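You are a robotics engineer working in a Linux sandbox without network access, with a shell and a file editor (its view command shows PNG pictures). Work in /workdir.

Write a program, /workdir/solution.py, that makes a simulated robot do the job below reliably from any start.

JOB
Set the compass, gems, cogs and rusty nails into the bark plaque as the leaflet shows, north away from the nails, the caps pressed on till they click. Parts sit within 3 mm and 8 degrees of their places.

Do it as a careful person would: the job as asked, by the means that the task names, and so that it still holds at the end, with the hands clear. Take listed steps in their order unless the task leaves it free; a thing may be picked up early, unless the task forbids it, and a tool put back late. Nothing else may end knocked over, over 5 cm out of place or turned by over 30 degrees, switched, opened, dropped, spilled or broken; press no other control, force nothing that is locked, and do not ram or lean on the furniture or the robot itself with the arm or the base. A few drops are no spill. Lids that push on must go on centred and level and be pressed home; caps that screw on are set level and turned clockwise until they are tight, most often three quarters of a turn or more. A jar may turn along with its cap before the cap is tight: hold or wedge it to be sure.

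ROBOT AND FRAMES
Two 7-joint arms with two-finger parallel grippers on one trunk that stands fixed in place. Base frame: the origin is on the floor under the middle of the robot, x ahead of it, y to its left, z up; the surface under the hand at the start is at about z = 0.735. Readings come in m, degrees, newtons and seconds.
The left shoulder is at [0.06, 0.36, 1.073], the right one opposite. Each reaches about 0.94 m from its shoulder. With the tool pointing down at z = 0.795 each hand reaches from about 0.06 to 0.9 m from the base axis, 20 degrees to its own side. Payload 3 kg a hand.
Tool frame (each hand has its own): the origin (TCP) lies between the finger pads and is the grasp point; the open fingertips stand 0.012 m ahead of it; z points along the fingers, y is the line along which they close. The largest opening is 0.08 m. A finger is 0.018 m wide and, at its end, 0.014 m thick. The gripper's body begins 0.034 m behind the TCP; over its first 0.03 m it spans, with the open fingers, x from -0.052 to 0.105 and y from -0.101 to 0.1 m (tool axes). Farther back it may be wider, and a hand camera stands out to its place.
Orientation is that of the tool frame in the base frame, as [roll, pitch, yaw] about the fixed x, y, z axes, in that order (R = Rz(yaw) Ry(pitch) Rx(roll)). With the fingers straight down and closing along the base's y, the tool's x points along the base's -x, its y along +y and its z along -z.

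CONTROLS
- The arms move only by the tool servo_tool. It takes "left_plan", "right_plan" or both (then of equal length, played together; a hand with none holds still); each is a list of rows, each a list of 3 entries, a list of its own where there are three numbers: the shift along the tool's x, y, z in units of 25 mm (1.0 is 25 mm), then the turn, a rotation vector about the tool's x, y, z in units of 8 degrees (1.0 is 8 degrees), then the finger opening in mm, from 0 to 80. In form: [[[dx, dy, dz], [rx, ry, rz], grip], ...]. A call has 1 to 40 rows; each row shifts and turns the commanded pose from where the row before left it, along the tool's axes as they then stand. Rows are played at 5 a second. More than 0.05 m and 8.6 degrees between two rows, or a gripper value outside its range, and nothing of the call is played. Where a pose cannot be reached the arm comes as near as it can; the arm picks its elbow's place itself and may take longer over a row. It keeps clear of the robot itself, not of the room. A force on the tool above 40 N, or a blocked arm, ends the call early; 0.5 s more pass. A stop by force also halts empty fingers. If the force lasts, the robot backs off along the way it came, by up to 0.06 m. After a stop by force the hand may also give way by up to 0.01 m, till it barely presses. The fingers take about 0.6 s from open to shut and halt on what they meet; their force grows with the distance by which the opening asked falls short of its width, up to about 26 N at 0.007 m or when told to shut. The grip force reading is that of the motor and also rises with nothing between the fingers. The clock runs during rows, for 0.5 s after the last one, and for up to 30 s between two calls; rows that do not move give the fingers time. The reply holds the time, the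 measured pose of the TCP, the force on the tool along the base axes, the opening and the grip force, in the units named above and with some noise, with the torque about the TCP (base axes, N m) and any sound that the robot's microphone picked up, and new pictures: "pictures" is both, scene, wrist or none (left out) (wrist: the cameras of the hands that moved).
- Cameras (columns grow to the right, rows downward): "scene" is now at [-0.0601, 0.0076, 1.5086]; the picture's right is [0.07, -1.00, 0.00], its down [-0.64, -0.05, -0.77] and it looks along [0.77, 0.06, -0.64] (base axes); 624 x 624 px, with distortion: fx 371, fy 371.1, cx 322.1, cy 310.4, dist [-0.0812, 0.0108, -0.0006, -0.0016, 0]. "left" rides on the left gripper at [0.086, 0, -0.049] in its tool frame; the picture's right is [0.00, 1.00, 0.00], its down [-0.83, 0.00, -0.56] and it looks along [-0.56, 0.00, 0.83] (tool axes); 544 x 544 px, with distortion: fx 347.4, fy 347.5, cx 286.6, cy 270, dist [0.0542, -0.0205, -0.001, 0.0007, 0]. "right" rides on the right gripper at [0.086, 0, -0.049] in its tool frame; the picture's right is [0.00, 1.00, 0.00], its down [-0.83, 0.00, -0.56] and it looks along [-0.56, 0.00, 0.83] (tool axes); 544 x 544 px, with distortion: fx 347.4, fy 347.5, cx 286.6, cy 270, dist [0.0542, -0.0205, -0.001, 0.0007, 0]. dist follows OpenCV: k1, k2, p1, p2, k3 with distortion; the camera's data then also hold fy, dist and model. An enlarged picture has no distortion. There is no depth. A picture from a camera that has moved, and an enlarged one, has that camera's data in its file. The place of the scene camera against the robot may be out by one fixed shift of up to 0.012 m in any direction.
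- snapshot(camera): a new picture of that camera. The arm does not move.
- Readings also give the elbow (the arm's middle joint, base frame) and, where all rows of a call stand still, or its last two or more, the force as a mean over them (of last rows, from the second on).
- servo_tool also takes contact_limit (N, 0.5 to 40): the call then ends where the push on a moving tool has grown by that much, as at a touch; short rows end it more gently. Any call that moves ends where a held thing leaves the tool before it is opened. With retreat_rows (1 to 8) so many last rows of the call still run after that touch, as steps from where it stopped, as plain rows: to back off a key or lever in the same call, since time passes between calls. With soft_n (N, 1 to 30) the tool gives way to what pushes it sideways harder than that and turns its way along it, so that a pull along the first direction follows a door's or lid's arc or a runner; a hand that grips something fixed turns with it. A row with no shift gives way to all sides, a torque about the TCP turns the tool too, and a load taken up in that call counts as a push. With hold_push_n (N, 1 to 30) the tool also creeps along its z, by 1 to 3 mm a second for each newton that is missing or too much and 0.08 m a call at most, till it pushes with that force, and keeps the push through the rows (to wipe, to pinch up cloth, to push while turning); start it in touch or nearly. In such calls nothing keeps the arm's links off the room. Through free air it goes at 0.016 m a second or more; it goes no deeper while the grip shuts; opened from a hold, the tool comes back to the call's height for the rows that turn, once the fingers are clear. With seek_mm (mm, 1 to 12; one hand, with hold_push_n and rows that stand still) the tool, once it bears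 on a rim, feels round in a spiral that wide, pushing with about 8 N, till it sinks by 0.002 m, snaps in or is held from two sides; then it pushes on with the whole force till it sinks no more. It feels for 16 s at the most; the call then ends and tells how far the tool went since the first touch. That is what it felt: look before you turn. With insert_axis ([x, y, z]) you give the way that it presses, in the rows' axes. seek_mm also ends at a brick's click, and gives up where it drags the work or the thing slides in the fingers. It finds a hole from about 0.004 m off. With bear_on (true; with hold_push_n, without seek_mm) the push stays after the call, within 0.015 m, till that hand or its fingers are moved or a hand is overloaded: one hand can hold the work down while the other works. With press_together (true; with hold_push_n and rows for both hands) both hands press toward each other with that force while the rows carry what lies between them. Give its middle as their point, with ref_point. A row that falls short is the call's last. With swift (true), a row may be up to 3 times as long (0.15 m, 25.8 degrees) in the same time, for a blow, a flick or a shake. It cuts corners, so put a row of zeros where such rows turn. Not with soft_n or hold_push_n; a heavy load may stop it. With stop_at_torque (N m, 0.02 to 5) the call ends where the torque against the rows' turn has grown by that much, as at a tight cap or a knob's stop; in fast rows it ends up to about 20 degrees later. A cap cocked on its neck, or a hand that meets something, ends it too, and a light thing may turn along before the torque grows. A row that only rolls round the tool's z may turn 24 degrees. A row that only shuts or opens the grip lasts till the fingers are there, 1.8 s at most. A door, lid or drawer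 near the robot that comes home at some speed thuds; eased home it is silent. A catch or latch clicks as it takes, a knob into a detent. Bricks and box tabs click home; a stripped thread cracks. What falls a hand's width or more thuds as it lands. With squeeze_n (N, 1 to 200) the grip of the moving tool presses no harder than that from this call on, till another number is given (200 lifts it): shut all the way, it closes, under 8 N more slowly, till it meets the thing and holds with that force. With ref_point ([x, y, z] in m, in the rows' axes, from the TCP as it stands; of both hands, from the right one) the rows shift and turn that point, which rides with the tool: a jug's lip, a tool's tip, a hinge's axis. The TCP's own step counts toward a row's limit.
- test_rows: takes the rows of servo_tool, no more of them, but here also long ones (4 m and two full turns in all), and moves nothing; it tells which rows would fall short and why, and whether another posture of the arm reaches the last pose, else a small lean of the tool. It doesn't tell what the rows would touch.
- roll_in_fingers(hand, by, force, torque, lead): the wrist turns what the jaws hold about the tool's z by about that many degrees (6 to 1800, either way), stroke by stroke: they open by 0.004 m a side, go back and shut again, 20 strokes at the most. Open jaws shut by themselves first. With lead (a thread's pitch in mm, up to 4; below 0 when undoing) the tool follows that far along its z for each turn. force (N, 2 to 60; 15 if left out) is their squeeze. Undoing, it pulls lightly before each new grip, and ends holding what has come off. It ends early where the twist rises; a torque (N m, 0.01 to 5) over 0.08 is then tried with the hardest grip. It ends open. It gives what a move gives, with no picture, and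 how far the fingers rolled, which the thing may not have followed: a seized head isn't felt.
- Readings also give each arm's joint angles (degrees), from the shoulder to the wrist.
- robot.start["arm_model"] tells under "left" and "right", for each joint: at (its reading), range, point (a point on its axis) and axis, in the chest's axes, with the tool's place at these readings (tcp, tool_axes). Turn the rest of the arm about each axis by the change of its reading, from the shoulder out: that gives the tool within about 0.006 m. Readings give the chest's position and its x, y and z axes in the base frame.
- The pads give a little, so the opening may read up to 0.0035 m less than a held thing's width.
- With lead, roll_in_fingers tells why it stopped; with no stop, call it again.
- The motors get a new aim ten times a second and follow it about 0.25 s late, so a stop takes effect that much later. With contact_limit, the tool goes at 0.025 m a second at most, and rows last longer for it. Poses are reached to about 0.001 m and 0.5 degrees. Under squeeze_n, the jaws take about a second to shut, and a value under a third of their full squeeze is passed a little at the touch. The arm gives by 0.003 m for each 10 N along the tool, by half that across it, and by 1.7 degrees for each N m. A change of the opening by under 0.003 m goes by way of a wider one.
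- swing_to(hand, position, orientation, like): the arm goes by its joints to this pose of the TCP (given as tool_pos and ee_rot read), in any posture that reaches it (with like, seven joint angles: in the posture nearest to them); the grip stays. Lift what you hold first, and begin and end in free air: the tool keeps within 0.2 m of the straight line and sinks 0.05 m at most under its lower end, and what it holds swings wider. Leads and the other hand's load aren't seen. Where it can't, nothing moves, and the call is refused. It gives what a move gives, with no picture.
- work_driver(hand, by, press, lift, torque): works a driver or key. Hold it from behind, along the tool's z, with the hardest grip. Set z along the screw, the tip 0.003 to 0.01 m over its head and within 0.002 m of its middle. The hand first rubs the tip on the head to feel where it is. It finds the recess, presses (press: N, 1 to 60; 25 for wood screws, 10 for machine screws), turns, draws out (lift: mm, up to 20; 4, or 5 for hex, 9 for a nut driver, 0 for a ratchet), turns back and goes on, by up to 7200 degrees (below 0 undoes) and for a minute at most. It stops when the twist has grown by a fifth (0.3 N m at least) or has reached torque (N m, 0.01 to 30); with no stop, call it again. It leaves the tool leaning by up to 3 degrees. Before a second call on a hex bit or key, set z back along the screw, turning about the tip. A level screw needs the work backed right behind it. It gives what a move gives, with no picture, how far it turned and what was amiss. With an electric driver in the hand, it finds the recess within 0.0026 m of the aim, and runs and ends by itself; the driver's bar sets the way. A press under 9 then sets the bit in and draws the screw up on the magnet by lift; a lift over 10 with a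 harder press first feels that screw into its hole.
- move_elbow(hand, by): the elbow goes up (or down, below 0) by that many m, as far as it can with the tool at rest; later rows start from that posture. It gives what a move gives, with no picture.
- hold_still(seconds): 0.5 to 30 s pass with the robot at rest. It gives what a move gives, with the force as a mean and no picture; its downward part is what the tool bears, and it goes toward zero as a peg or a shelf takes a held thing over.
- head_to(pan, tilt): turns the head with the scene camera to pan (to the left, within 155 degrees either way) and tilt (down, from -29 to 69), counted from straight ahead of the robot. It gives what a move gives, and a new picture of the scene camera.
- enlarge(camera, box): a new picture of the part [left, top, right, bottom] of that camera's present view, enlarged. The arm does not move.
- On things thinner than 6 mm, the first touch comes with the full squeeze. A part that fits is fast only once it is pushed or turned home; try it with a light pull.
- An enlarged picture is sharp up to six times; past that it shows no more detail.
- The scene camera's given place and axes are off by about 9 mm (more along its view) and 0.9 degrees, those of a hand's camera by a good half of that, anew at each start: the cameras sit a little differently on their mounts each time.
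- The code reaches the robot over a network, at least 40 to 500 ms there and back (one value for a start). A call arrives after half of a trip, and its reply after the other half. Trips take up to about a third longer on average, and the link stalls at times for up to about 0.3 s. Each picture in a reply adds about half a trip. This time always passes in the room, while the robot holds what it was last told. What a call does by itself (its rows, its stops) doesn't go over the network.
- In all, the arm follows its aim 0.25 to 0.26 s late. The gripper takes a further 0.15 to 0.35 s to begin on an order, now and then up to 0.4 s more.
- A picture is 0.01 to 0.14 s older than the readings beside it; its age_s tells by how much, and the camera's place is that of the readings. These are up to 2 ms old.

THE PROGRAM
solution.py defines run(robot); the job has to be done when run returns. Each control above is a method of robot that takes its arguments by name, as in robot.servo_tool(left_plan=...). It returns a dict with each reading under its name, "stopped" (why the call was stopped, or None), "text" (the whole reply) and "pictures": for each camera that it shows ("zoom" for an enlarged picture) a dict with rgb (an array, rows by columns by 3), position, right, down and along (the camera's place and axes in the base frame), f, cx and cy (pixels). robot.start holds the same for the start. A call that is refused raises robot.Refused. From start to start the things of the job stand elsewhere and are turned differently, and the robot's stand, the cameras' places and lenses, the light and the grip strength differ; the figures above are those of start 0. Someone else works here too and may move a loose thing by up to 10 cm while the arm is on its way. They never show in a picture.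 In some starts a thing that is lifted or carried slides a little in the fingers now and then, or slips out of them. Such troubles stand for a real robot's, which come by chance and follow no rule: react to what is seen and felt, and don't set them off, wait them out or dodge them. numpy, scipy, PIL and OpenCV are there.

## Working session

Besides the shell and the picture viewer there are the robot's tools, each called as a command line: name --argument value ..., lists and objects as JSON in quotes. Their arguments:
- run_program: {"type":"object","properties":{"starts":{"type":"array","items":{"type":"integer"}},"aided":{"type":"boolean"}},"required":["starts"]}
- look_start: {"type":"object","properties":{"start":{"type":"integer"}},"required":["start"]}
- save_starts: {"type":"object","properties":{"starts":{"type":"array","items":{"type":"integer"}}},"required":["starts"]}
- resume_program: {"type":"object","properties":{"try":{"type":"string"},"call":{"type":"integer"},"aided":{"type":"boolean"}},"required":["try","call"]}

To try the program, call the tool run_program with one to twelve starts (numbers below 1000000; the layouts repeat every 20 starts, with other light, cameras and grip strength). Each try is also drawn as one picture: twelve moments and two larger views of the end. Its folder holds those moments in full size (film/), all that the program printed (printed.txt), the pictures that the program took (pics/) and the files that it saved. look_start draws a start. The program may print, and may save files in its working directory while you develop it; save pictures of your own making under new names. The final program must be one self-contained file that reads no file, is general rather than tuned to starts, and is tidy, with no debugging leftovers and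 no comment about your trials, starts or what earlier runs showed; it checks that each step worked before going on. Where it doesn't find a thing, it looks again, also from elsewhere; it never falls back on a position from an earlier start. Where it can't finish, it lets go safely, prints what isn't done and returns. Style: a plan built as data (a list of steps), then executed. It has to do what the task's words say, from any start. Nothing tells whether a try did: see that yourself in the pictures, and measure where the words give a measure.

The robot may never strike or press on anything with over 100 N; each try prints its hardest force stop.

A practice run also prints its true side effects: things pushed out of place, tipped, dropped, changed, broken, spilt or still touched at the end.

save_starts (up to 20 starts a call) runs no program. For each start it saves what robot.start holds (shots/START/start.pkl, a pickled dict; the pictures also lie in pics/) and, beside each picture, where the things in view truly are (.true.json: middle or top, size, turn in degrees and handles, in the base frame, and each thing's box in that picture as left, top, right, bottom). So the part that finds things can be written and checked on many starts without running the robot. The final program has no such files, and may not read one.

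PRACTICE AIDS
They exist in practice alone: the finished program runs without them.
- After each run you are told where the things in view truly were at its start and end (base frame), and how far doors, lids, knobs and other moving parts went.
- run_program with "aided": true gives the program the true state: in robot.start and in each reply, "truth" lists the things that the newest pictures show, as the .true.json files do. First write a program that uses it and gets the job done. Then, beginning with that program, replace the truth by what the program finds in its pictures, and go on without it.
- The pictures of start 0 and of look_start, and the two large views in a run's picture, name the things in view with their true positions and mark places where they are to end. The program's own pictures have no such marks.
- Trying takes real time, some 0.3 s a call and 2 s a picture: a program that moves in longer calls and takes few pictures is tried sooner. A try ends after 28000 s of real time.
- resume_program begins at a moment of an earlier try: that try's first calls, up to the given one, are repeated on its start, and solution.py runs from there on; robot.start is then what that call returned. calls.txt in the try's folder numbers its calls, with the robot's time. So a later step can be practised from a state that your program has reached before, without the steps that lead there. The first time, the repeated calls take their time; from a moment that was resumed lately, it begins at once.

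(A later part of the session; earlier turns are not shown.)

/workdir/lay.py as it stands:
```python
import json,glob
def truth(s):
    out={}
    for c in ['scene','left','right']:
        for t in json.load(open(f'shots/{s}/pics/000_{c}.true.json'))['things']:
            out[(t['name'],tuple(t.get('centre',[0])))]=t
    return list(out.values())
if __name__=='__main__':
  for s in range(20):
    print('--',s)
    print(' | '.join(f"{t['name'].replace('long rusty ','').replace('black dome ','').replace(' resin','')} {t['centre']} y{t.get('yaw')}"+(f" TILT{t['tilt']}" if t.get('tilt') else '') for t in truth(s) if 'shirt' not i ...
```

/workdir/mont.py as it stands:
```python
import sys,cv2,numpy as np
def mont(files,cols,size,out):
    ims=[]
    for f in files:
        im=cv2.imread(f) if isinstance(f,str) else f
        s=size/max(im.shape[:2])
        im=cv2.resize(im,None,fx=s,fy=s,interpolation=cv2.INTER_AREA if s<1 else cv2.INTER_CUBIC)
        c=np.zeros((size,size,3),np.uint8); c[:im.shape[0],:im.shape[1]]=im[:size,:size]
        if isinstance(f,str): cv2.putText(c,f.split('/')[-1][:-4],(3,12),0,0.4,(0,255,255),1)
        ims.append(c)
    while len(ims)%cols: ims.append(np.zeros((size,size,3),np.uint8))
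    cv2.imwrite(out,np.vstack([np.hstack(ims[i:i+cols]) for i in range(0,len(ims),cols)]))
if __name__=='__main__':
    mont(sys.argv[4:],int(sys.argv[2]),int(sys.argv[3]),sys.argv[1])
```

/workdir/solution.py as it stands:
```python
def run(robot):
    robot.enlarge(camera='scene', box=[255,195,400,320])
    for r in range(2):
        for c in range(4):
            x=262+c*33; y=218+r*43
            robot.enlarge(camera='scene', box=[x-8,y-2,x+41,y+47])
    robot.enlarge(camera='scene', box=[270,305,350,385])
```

View /workdir/pics/leaf.png

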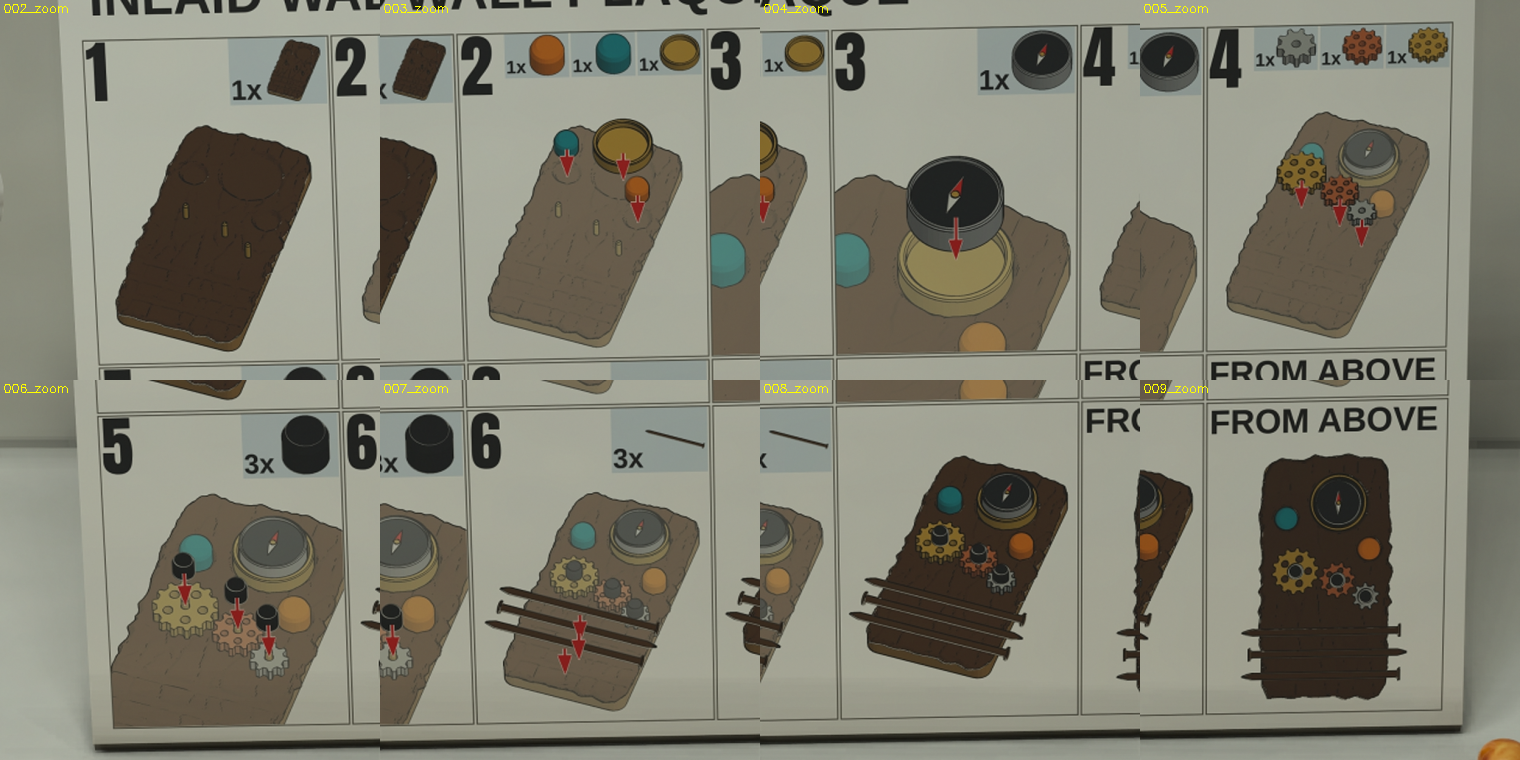

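```bash
cd /workdir; python3 -c "
import cv2,numpy as np
ims=[cv2.resize(cv2.imread(f'shots/{s}/pics/000_scene.png')[180:460,60:600],None,fx=0.95,fy=0.95) for s in range(20)]
for s,i in enumerate(ims): cv2.putText(i,str(s),(5,20),0,0.7,(0,255,255),2)
cv2.imwrite('pics/all.png',np.vstack([np.hstack(ims[i:i+4]) for i in range(0,20,4)]))
import pickle
for s in range(20):
    d=pickle.load(open(f'shots/{s}/start.pkl','rb'))
    print(s,d['left_tool_pos'],d['right_tool_pos'],d['chest position'],d['head pan, tilt'],[ (p['f'],p['cx'],p['cy'],p['rgb'].shape[0]) for p in d['pictures'].values()], np.round(d['pictures']['left']['position']-d['left_tool_pos'],4), d['pictures']['left']['along'],np.round(d['pictures']['right']['position']-d['right_tool_pos'],4), d['pictures']['right']['along'])
"
```

```text
0 [0.6107, 0.2596, 0.9997] [0.5146, -0.2151, 1.0583] [0.0001, -0.0001, 1.0731] [4.2, 39.9] [(371.0, 322.1, 310.4, 624), (347.4, 286.6, 270.0, 544), (347.4, 286.6, 270.0, 544)] [-0.086  -0.0003  0.0504] [ 5.633e-01 -6.000e-04 -8.262e-01] [-0.0868 -0.0003  0.0498] [ 5.634e-01 -6.000e-04 -8.261e-01]
1 [0.5498, 0.274, 1.0817] [0.5767, -0.3107, 1.0883] [-0.0, -0.0, 1.0729] [2.1, 41.6] [(360.1, 322.1, 310.4, 624), (347.4, 286.6, 270.0, 544), (347.4, 286.6, 270.0, 544)] [-0.086  -0.0005  0.0501] [ 0.5617  0.001  -0.8273] [-0.0866 -0.0002  0.0497] [ 5.615e-01  8.000e-04 -8.274e-01]
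2 [0.542, 0.3023, 1.0676] [0.6573, -0.215, 1.0676] [-0.0, 0.0, 1.0731] [-1.8, 45.8] [(310.9, 322.1, 310.4, 624), (347.4, 286.6, 270.0, 544), (347.4, 286.6, 270.0, 544)] [-0.0865  0.0001  0.0501] [ 0.5627 -0.0013 -0.8266] [-0.0857  0.0009  0.0499] [ 0.5629 -0.0014 -0.8266]
3 [0.5223, 0.1801, 1.0318] [0.5527, -0.3575, 1.002] [-0.0, 0.0002, 1.073] [-5.5, 36.9] [(342.6, 322.1, 310.4, 624), (347.4, 286.6, 270.0, 544), (347.4, 286.6, 270.0, 544)] [-0.0861 -0.0001  0.05  ] [ 5.617e-01  2.000e-04 -8.273e-01] [-0.0864  0.0003  0.0498] [ 5.619e-01  4.000e-04 -8.272e-01]
4 [0.5951, 0.3454, 1.0676] [0.6387, -0.1771, 1.0689] [-0.0001, -0.0, 1.073] [4.5, 46.0] [(304.9, 322.1, 310.4, 624), (347.4, 286.6, 270.0, 544), (347.4, 286.6, 270.0, 544)] [-0.086   0.0001  0.0502] [ 5.624e-01 -5.000e-04 -8.268e-01] [-0.086   0.0005  0.0495] [ 5.626e-01 -3.000e-04 -8.268e-01]
5 [0.5144, 0.1234, 1.0897] [0.5344, -0.3509, 1.0279] [0.0002, -0.0001, 1.0729] [-0.9, 53.6] [(298.5, 322.1, 310.4, 624), (347.4, 286.6, 270.0, 544), (347.4, 286.6, 270.0, 544)] [-0.086   0.0001  0.0503] [ 5.632e-01 -5.000e-04 -8.264e-01] [-0.0863  0.0005  0.0496] [ 5.631e-01 -4.000e-04 -8.264e-01]
6 [0.5343, 0.2815, 1.063] [0.4675, -0.2458, 1.0384] [-0.0002, 0.0002, 1.0731] [-2.9, 43.4] [(356.4, 322.1, 310.4, 624), (347.4, 286.6, 270.0, 544), (347.4, 286.6, 270.0, 544)] [-0.0863  0.0001  0.0499] [ 5.615e-01  4.000e-04 -8.275e-01] [-0.0863  0.0006  0.0495] [ 5.616e-01  7.000e-04 -8.274e-01]
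7 [0.4792, 0.0767, 1.0274] [0.5445, -0.3739, 1.0909] [-0.0, -0.0, 1.0731] [-6.1, 47.3] [(329.8, 322.1, 310.4, 624), (347.4, 286.6, 270.0, 544), (347.4, 286.6, 270.0, 544)] [-0.086  -0.0005  0.0502] [ 0.5612  0.0017 -0.8277] [-0.0861 -0.001   0.0495] [ 0.561   0.002  -0.8279]
8 [0.5589, 0.2297, 1.041] [0.5202, -0.2565, 1.0121] [-0.0001, -0.0, 1.073] [-7.8, 51.7] [(318.5, 322.1, 310.4, 624), (347.4, 286.6, 270.0, 544), (347.4, 286.6, 270.0, 544)] [-0.0859  0.      0.0504] [ 0.5631  0.0009 -0.8264] [-0.0859 -0.0006  0.0495] [ 0.5632  0.001  -0.8263]
9 [0.508, 0.1986, 1.0748] [0.479, -0.2753, 1.0743] [0.0001, 0.0001, 1.0731] [-7.7, 39.8] [(363.4, 322.1, 310.4, 624), (347.4, 286.6, 270.0, 544), (347.4, 286.6, 270.0, 544)] [-0.0858 -0.0001  0.0499] [ 0.5624 -0.0009 -0.8269] [-0.0856  0.0006  0.0495] [ 0.5624 -0.0011 -0.8269]
10 [0.5349, 0.2326, 1.0898] [0.4901, -0.2235, 1.0777] [0.0, 0.0, 1.0729] [-2.2, 37.7] [(322.8, 322.1, 310.4, 624), (347.4, 286.6, 270.0, 544), (347.4, 286.6, 270.0, 544)] [-0.0859  0.      0.0503] [ 0.5624  0.0009 -0.8269] [-0.0858  0.0006  0.0497] [ 0.5626  0.0011 -0.8267]
11 [0.5911, 0.3417, 1.1012] [0.4797, -0.0721, 1.0325] [-0.0, 0.0003, 1.0728] [0.0, 39.1] [(293.4, 322.1, 310.4, 624), (347.4, 286.6, 270.0, 544), (347.4, 286.6, 270.0, 544)] [-0.0859  0.      0.0501] [ 0.5623  0.001  -0.8269] [-0.0858 -0.0007  0.0494] [ 0.562   0.001  -0.8272]
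12 [0.5935, 0.2975, 1.0693] [0.5751, -0.2356, 1.0291] [-0.0001, -0.0, 1.073] [4.6, 46.3] [(305.3, 322.1, 310.4, 624), (347.4, 286.6, 270.0, 544), (347.4, 286.6, 270.0, 544)] [-0.0862 -0.0002  0.0501] [ 0.5622  0.0011 -0.827 ] [-0.0864  0.0001  0.0495] [ 0.5623  0.0012 -0.827 ]
13 [0.5584, 0.2979, 1.0056] [0.5313, -0.189, 1.0144] [-0.0001, -0.0001, 1.073] [3.7, 46.9] [(301.6, 322.1, 310.4, 624), (347.4, 286.6, 270.0, 544), (347.4, 286.6, 270.0, 544)] [-0.0858  0.0002  0.0497] [ 5.622e-01 -5.000e-04 -8.270e-01] [-0.0855 -0.0003  0.0493] [ 5.623e-01 -5.000e-04 -8.269e-01]
14 [0.5855, 0.2962, 1.0196] [0.6364, -0.1878, 1.0878] [-0.0001, -0.0001, 1.0731] [0.4, 53.1] [(342.6, 322.1, 310.4, 624), (347.4, 286.6, 270.0, 544), (347.4, 286.6, 270.0, 544)] [-0.0859  0.0001  0.05  ] [ 5.627e-01 -6.000e-04 -8.267e-01] [-0.089   0.0005  0.0473] [ 5.623e-01 -6.000e-04 -8.269e-01]
15 [0.4076, 0.3489, 1.0122] [0.6025, -0.1318, 1.0441] [0.0, -0.0, 1.0729] [6.6, 41.2] [(330.5, 322.1, 310.4, 624), (347.4, 286.6, 270.0, 544), (347.4, 286.6, 270.0, 544)] [-0.0875  0.0003  0.0491] [ 0.5629  0.0014 -0.8265] [-0.0855  0.0002  0.0496] [ 0.5636  0.0016 -0.8261]
16 [0.6561, 0.1573, 0.9986] [0.4819, -0.2374, 1.0513] [0.0001, 0.0, 1.0732] [-3.8, 54.2] [(331.0, 322.1, 310.4, 624), (347.4, 286.6, 270.0, 544), (347.4, 286.6, 270.0, 544)] [-0.0859  0.0002  0.0505] [ 0.5636 -0.001  -0.826 ] [-0.0851 -0.0001  0.0497] [ 0.5638 -0.001  -0.8259]
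17 [0.5147, 0.242, 1.0596] [0.6639, -0.1626, 1.0758] [-0.0, 0.0, 1.0732] [-0.2, 45.6] [(317.8, 322.1, 310.4, 624), (347.4, 286.6, 270.0, 544), (347.4, 286.6, 270.0, 544)] [-0.086   0.0004  0.0501] [ 0.5623  0.003  -0.8269] [-0.0854  0.0004  0.0495] [ 0.5623  0.003  -0.8269]
18 [0.5253, 0.1929, 1.0193] [0.5245, -0.2108, 1.0806] [0.0001, -0.0, 1.0732] [2.8, 48.9] [(320.7, 322.1, 310.4, 624), (347.4, 286.6, 270.0, 544), (347.4, 286.6, 270.0, 544)] [-0.086  -0.0003  0.0501] [ 5.630e-01  6.000e-04 -8.264e-01] [-0.086  -0.0008  0.0495] [ 5.630e-01  5.000e-04 -8.265e-01]
19 [0.4825, 0.2662, 1.0573] [0.6077, -0.1441, 1.0522] [0.0001, 0.0001, 1.0733] [9.3, 48.3] [(285.2, 322.1, 310.4, 624), (347.4, 286.6, 270.0, 544), (347.4, 286.6, 270.0, 544)] [-0.086   0.0001  0.0503] [ 5.635e-01  2.000e-04 -8.261e-01] [-0.0864  0.0002  0.0496] [ 5.636e-01 -1.000e-04 -8.261e-01]
```

View /workdir/pics/all.png

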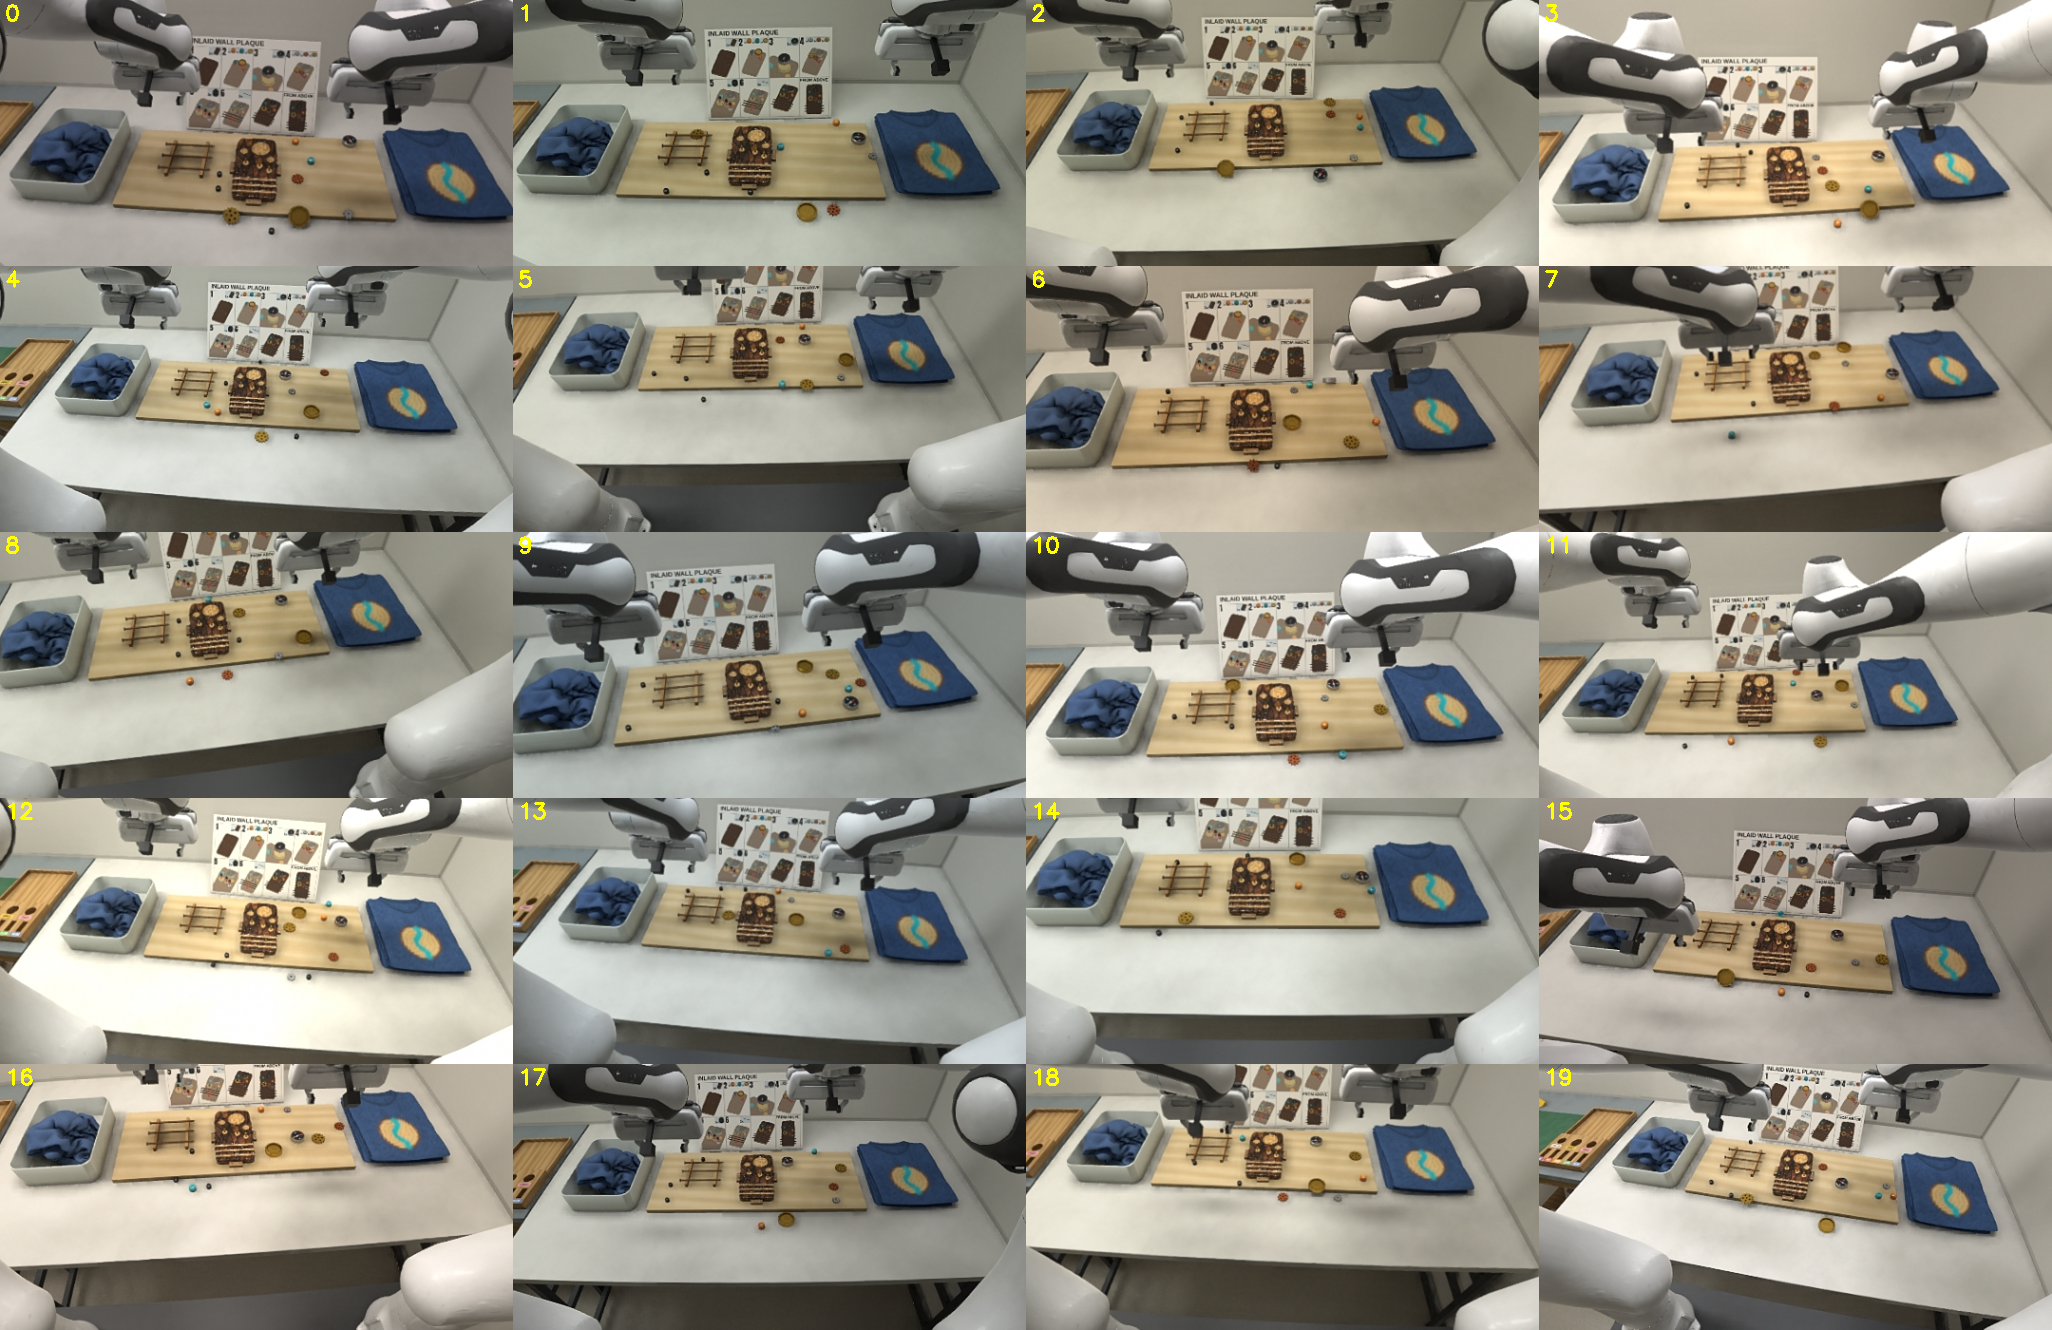

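```bash
cd /workdir; python3 -c "
from lay import *
for s in [4,16,1]:
    for t in truth(s):
        if any(k in t['name'] for k in ['leaflet','basket','folded']): print(s,t)
"
mkdir -p dev; cat > dev/mini.py <<'E'
import numpy as np, cv2, pickle, time
from scipy.spatial.transform import Rotation as Rot
def Rz(d): return Rot.from_euler('z',d,degrees=True).as_matrix()
def Ry(d): return Rot.from_euler('y',d,degrees=True).as_matrix()
def Rx(d): return Rot.from_euler('x',d,degrees=True).as_matrix()
DOWN=np.diag([-1.,1,-1])
LOG=[]
class Arm:
    def __init__(s,robot,side):
        s.r=robot;s.side=side;s.grip=80;s.read(robot.start); s.grip=min(80,robot.start[side+'_gripper_width']*1000)
    def read(s,d):
        s.d=d
        s.p=np.array(d[s.side+'_tool_pos']);s.R=Rot.from_euler('xyz',d[s.side+'_ee_rot'],degrees=True).as_matrix()
    def go(s,p=None,R=None,grip=None,step=0.04,still=0,**kw):
        p=s.p if p is None else np.array(p,float);R=s.R if R is None else R
        if grip is not None:s.grip=grip
        rv=Rot.from_matrix(s.R.T@R).as_rotvec()
        n=int(max(1,np.ceil(np.linalg.norm(p-s.p)/step),np.ceil(np.degrees(np.linalg.norm(rv))/8)))
        rows=[];Rc=s.R
        for i in range(n):
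            rows.append([list(Rc.T@(p-s.p)/n/0.025),list(np.degrees(rv)/n/8),s.grip]);Rc=Rc@Rot.from_rotvec(rv/n).as_matrix()
        rows+=[[[0,0,0],[0,0,0],s.grip]]*still
        d=s.r.servo_tool(**{s.side+'_plan':rows},**kw);s.read(d)
        print(s.side,'t',d['time_s'],'p',s.p,'err',np.round((s.p-p)*1000,1),np.round(np.degrees(Rot.from_matrix(s.R@R.T).as_rotvec()),2),'F',d[s.side+'_ft_force'],'w',d[s.side+'_gripper_width'],d[s.side+'_grip_force'],d['stopped'],[ (k,v) for k,v in d.items() if 'sound' in k or 'heard' in k])
        return d
    def zoom(s,box,tag=''):
        d=s.r.enlarge(camera=s.side,box=[int(b) for b in box]);LOG.append((tag,s.p,s.R,d));return d
    def look(s,target,dist,R,half=0.04,tag=''):
        # camera axis through target
        a=R@np.array([-0.562,0,0.827]);c=np.array(target)-a*dist
        s.go(c-R@np.array([0.086,0,-0.05]),R)
        h=max(45,min(255,half/dist*347))
        return s.zoom([286-h,270-h,286+h,270+h],tag)
def szoom(robot,target,half):
    c=robot.snapshot(camera='scene')['pictures']['scene'] if not hasattr(szoom,'c') else szoom.c
    szoom.c=c
    v=np.array(target)-c['position'];z=v@c['along'];x=v@c['right']/z;y=v@c['down']/z;k=1+c['dist'][0]*(x*x+y*y)
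    u=c['cx']+c['f']*x*k;w=c['cy']+c['f']*y*k;h=half/z*c['f']
    d=robot.enlarge(camera='scene',box=[int(u-h),int(w-h),int(u+h),int(w+h)]);LOG.append(('scene',None,None,d));return d
def things(d,name): return [t for t in d['truth'] if name in t['name']]
def save(): pickle.dump(LOG,open('log.pkl','wb'))
E
cat dev/mini.py > solution.py; cat >> solution.py <<'E'
def run(robot):
    t0=time.time()
    L=Arm(robot,'left');R=Arm(robot,'right');S=robot.start
    print(S.keys())
    P=np.array(things(S,'bark')[0]['centre'])
    VERT=Ry(34.2)@DOWN
    print(VERT@np.array([-0.562,0,0.827]))
    L.go([0.5,0.4,1.05])
    d=R.look(P,0.25,VERT,0.125,'plaque');print(d.keys(),d['text'],d.get('truth'))
    R.look(P+[0.05,0,0],0.2,VERT,0.065,'plaque')
    R.look(P+[0.0,0,0],0.17,DOWN,0.1,'plaque')
    R.look(P+[0.0,0,0.01],0.17,Ry(-25)@DOWN,0.06,'plaque')
    R.look(P+[0.0,0,0.01],0.2,Rz(90)@Ry(-25)@DOWN,0.12,'plaque')
    szoom(robot,R.p+[0,0,0.06],0.16)
    R.go(R.p+[0,0,0.06],Rz(90)@DOWN)
    szoom(robot,R.p+[0,0,0.06],0.16)
    for n in ['compass','teal','small steel','copper','bezel']:
        c=things(S,n)[0]['centre']
        R.look(c,0.2,VERT,0.035,n)
        R.look(c,0.16,Ry(-15)@DOWN,0.035,n)
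    R.go([0.5,-0.4,1.05],DOWN)
    for n in ['large brass','cap','nail']:
        c=things(S,n)[1 if n!='large brass' else 0]['centre']
        L.look(c,0.2,VERT,0.035 if n!='nail' else 0.09,n)
        L.look(c,0.16,Ry(-15)@DOWN,0.035 if n!='nail' else 0.09,n)
    print(L.d['text'])
    save();print(time.time()-t0)
E
```

```text
4 {'name': 'washing basket', 'centre': [0.685, 0.605, 0.777], 'size': [0.31, 0.24, 0.085], 'yaw': -180.0, 'tilt': 0, 'foot_top_z': [0.735, 0.82]}
16 {'name': 'plaque leaflet', 'centre': [0.957, -0.008, 0.868], 'size': [0.42, 0.193, 0.265], 'yaw': -90.0, 'tilt': 0, 'foot_top_z': [0.735, 1.0], 'box': [300, 384, 578, 560]}
1 {'name': 'folded blue t-shirt', 'centre': [0.664, -0.474, 0.764], 'size': [0.286, 0.372, 0.02], 'yaw': -89.0, 'tilt': 0, 'foot_top_z': [0.755, 0.774], 'box': [-4, 2, 274, 322]}
1 {'name': 'folded blue t-shirt', 'centre': [0.681, -0.469, 0.744], 'size': [0.286, 0.372, 0.02], 'yaw': -91.0, 'tilt': 0, 'foot_top_z': [0.731, 0.757], 'box': [252, 26, 275, 300]}
```

run_program --starts '[1]' --aided true

```text
start 1: the program ran to its end; ended at 66 s after 48 calls; force stops 0; side effects: none; picture: runs/004_start1/film.png
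truly, at the start (base frame, m): brass bezel middle [0.437, -0.079, 0.741], turned -25.0 degrees; large compass middle [0.693, -0.256, 0.761], turned 175.0 degrees; teal resin gem middle [0.657, -0.012, 0.762], turned -99.0 degrees; orange resin gem middle [0.768, -0.196, 0.762], turned -103.0 degrees; large brass cog middle [0.713, 0.254, 0.757], turned -82.0 degrees; medium copper cog middle [0.446, -0.15, 0.739], turned 160.0 degrees; small steel cog middle [0.622, -0.287, 0.757], turned 66.0 degrees; long rusty nail middle [0.602, 0.275, 0.768], turned -90.0 degrees; long rusty nail middle [0.65, 0.275, 0.768], turned -90.0 degrees; long rusty nail middle [0.698, 0.275, 0.768], turned -90.0 degrees; black dome cap middle [0.488, 0.071, 0.76], turned -167.0 degrees; black dome cap middle [0.486, 0.301, 0.76], turned -30.0 degrees; black dome cap middle [0.554, 0.199, 0.76], turned 55.0 degrees; folded blue t-shirt middle [0.664, -0.474, 0.764], turned -89.0 degrees; bark plaque middle [0.622, 0.075, 0.772], turned -90.0 degrees; folded blue t-shirt middle [0.681, -0.469, 0.744], turned -91.0 degrees
truly, at the end (base frame, m): brass bezel middle [0.437, -0.079, 0.741], turned -25.0 degrees; large compass middle [0.693, -0.256, 0.761], turned 175.0 degrees; teal resin gem middle [0.657, -0.012, 0.762], turned -99.0 degrees; orange resin gem middle [0.768, -0.196, 0.762], turned -103.0 degrees; large brass cog middle [0.713, 0.254, 0.757], turned -82.0 degrees; medium copper cog middle [0.446, -0.15, 0.739], turned 160.0 degrees; small steel cog middle [0.622, -0.287, 0.757], turned 66.0 degrees; long rusty nail middle [0.602, 0.275, 0.768], turned -90.0 degrees; long rusty nail middle [0.65, 0.275, 0.768], turned -90.0 degrees; long rusty nail middle [0.698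, 0.275, 0.768], turned -90.0 degrees; black dome cap middle [0.488, 0.071, 0.76], turned -167.0 degrees; black dome cap middle [0.486, 0.301, 0.76], turned -30.0 degrees; black dome cap middle [0.554, 0.199, 0.76], turned 55.0 degrees; bark plaque middle [0.622, 0.075, 0.772], turned -90.0 degrees; plaque work board middle [0.627, 0.075, 0.751], turned -90.0 degrees; blue work t-shirt middle [0.629, 0.602, 0.785], its own corners (two of the hem, then the upper outer ends) [[0.586, 0.503, 0.741], [0.604, 0.535, 0.74], [0.669, 0.505, 0.769], [0.654, 0.505, 0.743]], the middle of its top edge [0.65, 0.66, 0.818], 12% lying open
w 0.0801 0.0 None []
right t 30.4 p [ 0.6324 -0.0121  0.8391] err [ 0.5 -0.1 -1.4] [0.29 0.   0.08] F [-0.4, 0.2, 0.0] w 0.0801 0.0 None []
right t 32.9 p [ 0.6631 -0.2868  0.8699] err [-1.9  0.2  2.6] [ 0.17  0.1  -0.21] F [0.4, 0.4, -0.6] w 0.0801 0.1 None []
right t 35.4 p [ 0.5992 -0.2881  0.8346] err [ 2.3 -1.1 -0.9] [-0.29 -0.    0.02] F [0.2, 0.0, 0.7] w 0.0801 0.1 None []
right t 38.0 p [ 0.4888 -0.1495  0.8483] err [-0.2  0.5 -1. ] [-0.33  0.1   0.23] F [-0.7, 0.3, 0.7] w 0.0801 0.1 None []
right t 40.7 p [ 0.4211 -0.1496  0.8177] err [0.2 0.4 0.2] [ 0.29 -0.2  -0.42] F [0.7, 0.7, 0.9] w 0.0801 0.1 None []
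right t 43.3 p [ 0.4784 -0.08    0.8517] err [-1.6 -1.   0.4] [0.08 0.3  0.24] F [-0.1, -0.1, 0.0] w 0.0801 0.0 None []
right t 45.8 p [ 0.4132 -0.0783  0.8198] err [1.3 0.7 0.3] [-0.29 -0.3   0.02] F [1.0, 0.0, -0.5] w 0.0801 0.1 None []
right t 49.1 p [ 0.4996 -0.3994  1.0489] err [-0.4  0.6 -1.1] [ 0.3  0.3 -0.3] F [0.2, -0.2, 0.5] w 0.0801 0.0 None []
left t 52.4 p [0.7376 0.2636 0.8791] err [-18.4   9.6  11.8] [ 0.08 -2.3  -0.05] F [-0.6, 0.4, 0.4] w 0.08 0.1 None []
left t 55.0 p [0.6877 0.2534 0.8362] err [-0.2 -0.6  0.7] [0.1  0.   0.23] F [-0.2, 0.2, -0.1] w 0.08 0.0 None []
left t 57.6 p [0.5298 0.3023 0.8704] err [0.8 1.3 0.1] [-0.  -0.2 -0. ] F [0.4, 0.9, -0.2] w 0.08 0.0 None []
left t 60.2 p [0.4609 0.3006 0.8396] err [-0.  -0.4  1.1] [-0.1   0.1   0.07] F [-0.4, -0.1, 0.5] w 0.08 0.2 None []
left t 63.1 p [0.6912 0.2736 0.8773] err [-1.8 -1.4 -1. ] [-0.25  0.2  -0.33] F [-0.2, 0.7, 0.1] w 0.08 0.0 None []
left t 65.6 p [0.6258 0.276  0.8463] err [ 0.9  1.  -0.2] [ 0.39 -0.1   0.1 ] F [-0.5, 0.0, 0.5] w 0.08 0.1 None []
time_s: 65.6
left_tool_pos: [0.6258, 0.276, 0.8463]
left_ee_rot: [179.6, 15.1, -180.0]
left_ft_force: [-0.5, 0.0, 0.5]
left_torque: [-0.02, 0.01, 0.01]
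left_gripper_width: 0.08
left_grip_force: 0.1
left_joint angles: [6.2, 22.0, 1.1, 132.3, -13.8, 11.2, 20.4]
left_elbow: [0.2535, 0.3389, 1.337]
right_tool_pos: [0.4993, -0.3986, 1.0497]
right_ee_rot: [179.9, -0.3, 179.7]
right_ft_force: [0.0, 0.7, 0.2]
right_torque: [-0.01, 0.03, 0.01]
right_gripper_width: 0.0801
right_grip_force: 0.0
right_joint angles: [8.9, -17.2, -13.4, 140.1, -4.6, 57.0, -1.1]
right_elbow: [0.0474, -0.3831, 1.3979]
left joints allow a turn about the tool's z of: [270.0, -150.0]
chest position: [-0.0, 0.0001, 1.0729]
chest axes: [[1.0, 0.0001, -0.0001], [-0.0001, 1.0, -0.0001], [0.0001, 0.0001, 1.0]]
head pan, tilt: [2.1, 41.6]
80.52568507194519
```

```bash
cd /workdir; head -c 5000 runs/004_start1/printed.txt | cut -c1-900; ls runs/004_start1 runs/004_start1/pics | tr '\n' ' '; cd runs/004_start1/pics; F=($(ls *zoom.png)); python3 /workdir/mont.py /workdir/pics/a.png 4 500 ${F[@]:0:7};  python3 /workdir/mont.py /workdir/pics/b.png 6 320 ${F[@]:7}
```

```text
dict_keys(['stopped', 'text', 'time_s', 'left_tool_pos', 'left_ee_rot', 'left_ft_force', 'left_torque', 'left_gripper_width', 'left_grip_force', 'left_joint angles', 'left_elbow', 'right_tool_pos', 'right_ee_rot', 'right_ft_force', 'right_torque', 'right_gripper_width', 'right_grip_force', 'right_joint angles', 'right_elbow', 'chest position', 'chest axes', 'head pan, tilt', 'truth', 'pictures', 'arm_model'])
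[-2.36707414e-05  0.00000000e+00 -9.99886493e-01]
left t 1.5 p [0.5013 0.3996 1.0492] err [ 1.3 -0.4 -0.8] [-0.1  0.   0. ] F [0.1, 0.6, 0.4] w 0.08 0.0 None []
right t 4.8 p [0.6509 0.0232 0.9531] err [-14.1 -51.8  20.8] [-0.26 -4.7  -0.04] F [0.4, 0.2, -0.1] w 0.0801 0.1 None []
dict_keys(['stopped', 'text', '1.59 times; it has an f, cx and cy of its own', 'truth', 'pictures']) 1.59 times; it has an f, cx and cy of its own [{'name': 'brass bezel', 'centre': [0.437, -0.079, 0.741], 'size': [0.054, 0.054, 0.013], 'yaw': -25.0, 'tilt': 0, 'foot_top_z': [0.735, 0.748]}, {'name': 'large compass', 'centre': [0.693, -0.256, 0.761], 'size': [0.045, 0.045, 0.016], 'yaw': 175.0, 'tilt': 0, 'foot_top_z': [0.753, 0.769]}, {'name': 'teal resin gem', 'centre': [0.657, -0.012, 0.762], 'size': [0.022, 0.022, 0.018], 'yaw': -99.0, 'tilt': 0, 'foot_top_z': [0.753, 0.771]}, {'name': 'orange resin gem', 'centre': [0.768, -0.196, 0.762], 'size': [0.022, 0.022, 0.018], 'yaw': -103.0, 'tilt': 0, 'foot_top_z': [0.753, 0.771]}, {'name': 'large brass cog', 'centre': [0.713, 0.254, 0.757], 'size': [0.043, 0.041, 0.008], 'yaw': -82.0, 'tilt': 0, 'foot_top_z': [0.753, 0.761]}, {'name': 'med
right t 6.1 p [0.6508 0.0237 0.9519] err [-64.2 -51.3  69.6] [-0.26 -4.7  -0.04] F [-0.2, 0.0, -0.3] w 0.0801 0.1 None []
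right t 8.7 p [0.6126 0.074  0.8638] err [ 0.1 -1.   1.2] [ 0.4  0.2 -0.1] F [-0.3, 0.4, 0.5] w 0.0801 0.1 None []
right t 10.7 p [0.5748 0.0739 0.858 ] err [-0.3 -1.1 -2.1] [-0.27 -0.3  -0.13] F [0.9, -0.5, 0.5] w 0.0801 0.1 None []
right t 14.9 p [0.6221 0.0041 0.8758] err [0.1 1.8 0.4] [0.2  0.36 0.27] F [0.7, -0.7, 0.5] w 0.0801 0.1 None []
right t 17.6 p [0.6222 0.0036 0.9357] err [ 0.1 -0.5 -0.1] [-0.1 -0.2  0.2] F [0.1, 0.0, 0.7] w 0.0801 0.1 None []
right t 21.1 p [ 0.7306 -0.2499  0.8747] err [-5.4  6.1  3.4] [ 0.94 -0.98  1.99] F [0.4, 0.2, 0.8] w 0.0801 0.1 None []
right t 24.8 p [ 0.6683 -0.2552  0.8384] err [ 0.4  0.8 -1.1] [-0.29  0.3   0.22] F [-1.6, -0.2, 0.2] w 0.0801 0.1 None []
right t 27.7 p [ 0.6957 -0.0429  0.8692] err [ -4.3 -30.9  -3.1] [ 0.  -6.3 -0. ] F [0.6, 0.0, -0.2] w 0.0801 0.0 None []
right t 30.4 p [ 0.6324 -0.0121  0.8391] err [ 0.5 -0.1 -1.4] [0.29 0.   0.08] F [-0.4, 0.2, 0.0] w 0.0801 0.0 None []
right t 32.9 p [ 0.6631 -0.2868  0.8699] err [-1.9  0.2  2.6] [ 0.17  0.1  -0.21] F [0.4, 0.4, -0.6] w 0.0801 0.1 None []
right t 35.4 p [ 0.5992 -0.2881  0.8346] err [ 2.3 -1.1 -0.9] [-0.29 -0.    0.02] F [0.2, 0.0, 0.7] w 0.0801 0.1 None []
right t 38.0 p [ 0.4888 -0.1495  0.8483] err [-0.2  0.5 -1. ] [-0.33  0.1   0.23] F [-0.7, 0.3, 0.7] w 0.0801 0.1 None []
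right t 40.7 p [ 0.4211 -0.1496  0.8177] err [0.2 0.4 0.2] [ 0.29 -0.2  -0.42] F [0.7, 0.7, 0.9] w 0.0801 0.1 None []
right t 43.3 p [ 0.4784 -0.08    0.8517] err [-1.6 -1.   0.4] [0.08 0.3  0.24] F [-0.1, -0.1, 0.0] w 0.0801 0.0 None []
right t 45.8 p [ 0.4132 -0.0783  0.8198] err [1.3 0.7 0.3] [-0.29 -0.3   0.02] F [1.0, 0.0, -0.5] w 0.0801 0.1 None []
right t 49.1 p [
runs/004_start1: calls.txt film film.png log.pkl pics printed.txt solution.py  runs/004_start1/pics: 000_left.json 000_left.png 000_right.json 000_right.png 000_scene.json 000_scene.png 003_zoom.json 003_zoom.png 006_zoom.json 006_zoom.png 008_zoom.json 008_zoom.png 011_zoom.json 011_zoom.png 013_zoom.json 013_zoom.png 014_scene.json 014_scene.png 015_zoom.json 015_zoom.png 017_zoom.json 017_zoom.png 020_zoom.json 020_zoom.png 022_zoom.json 022_zoom.png 025_zoom.json 025_zoom.png 027_zoom.json 027_zoom.png 030_zoom.json 030_zoom.png 032_zoom.json 032_zoom.png 035_zoom.json 035_zoom.png 037_zoom.json 037_zoom.png 040_zoom.json 040_zoom.png 042_zoom.json 042_zoom.png 046_zoom.json 046_zoom.png 049_zoom.json 049_zoom.png 051_zoom.json 051_zoom.png 054_zoom.json 054_zoom.png 056_zoom.json 056_zoom.png 059_zoom.json 059_zoom.png 
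```

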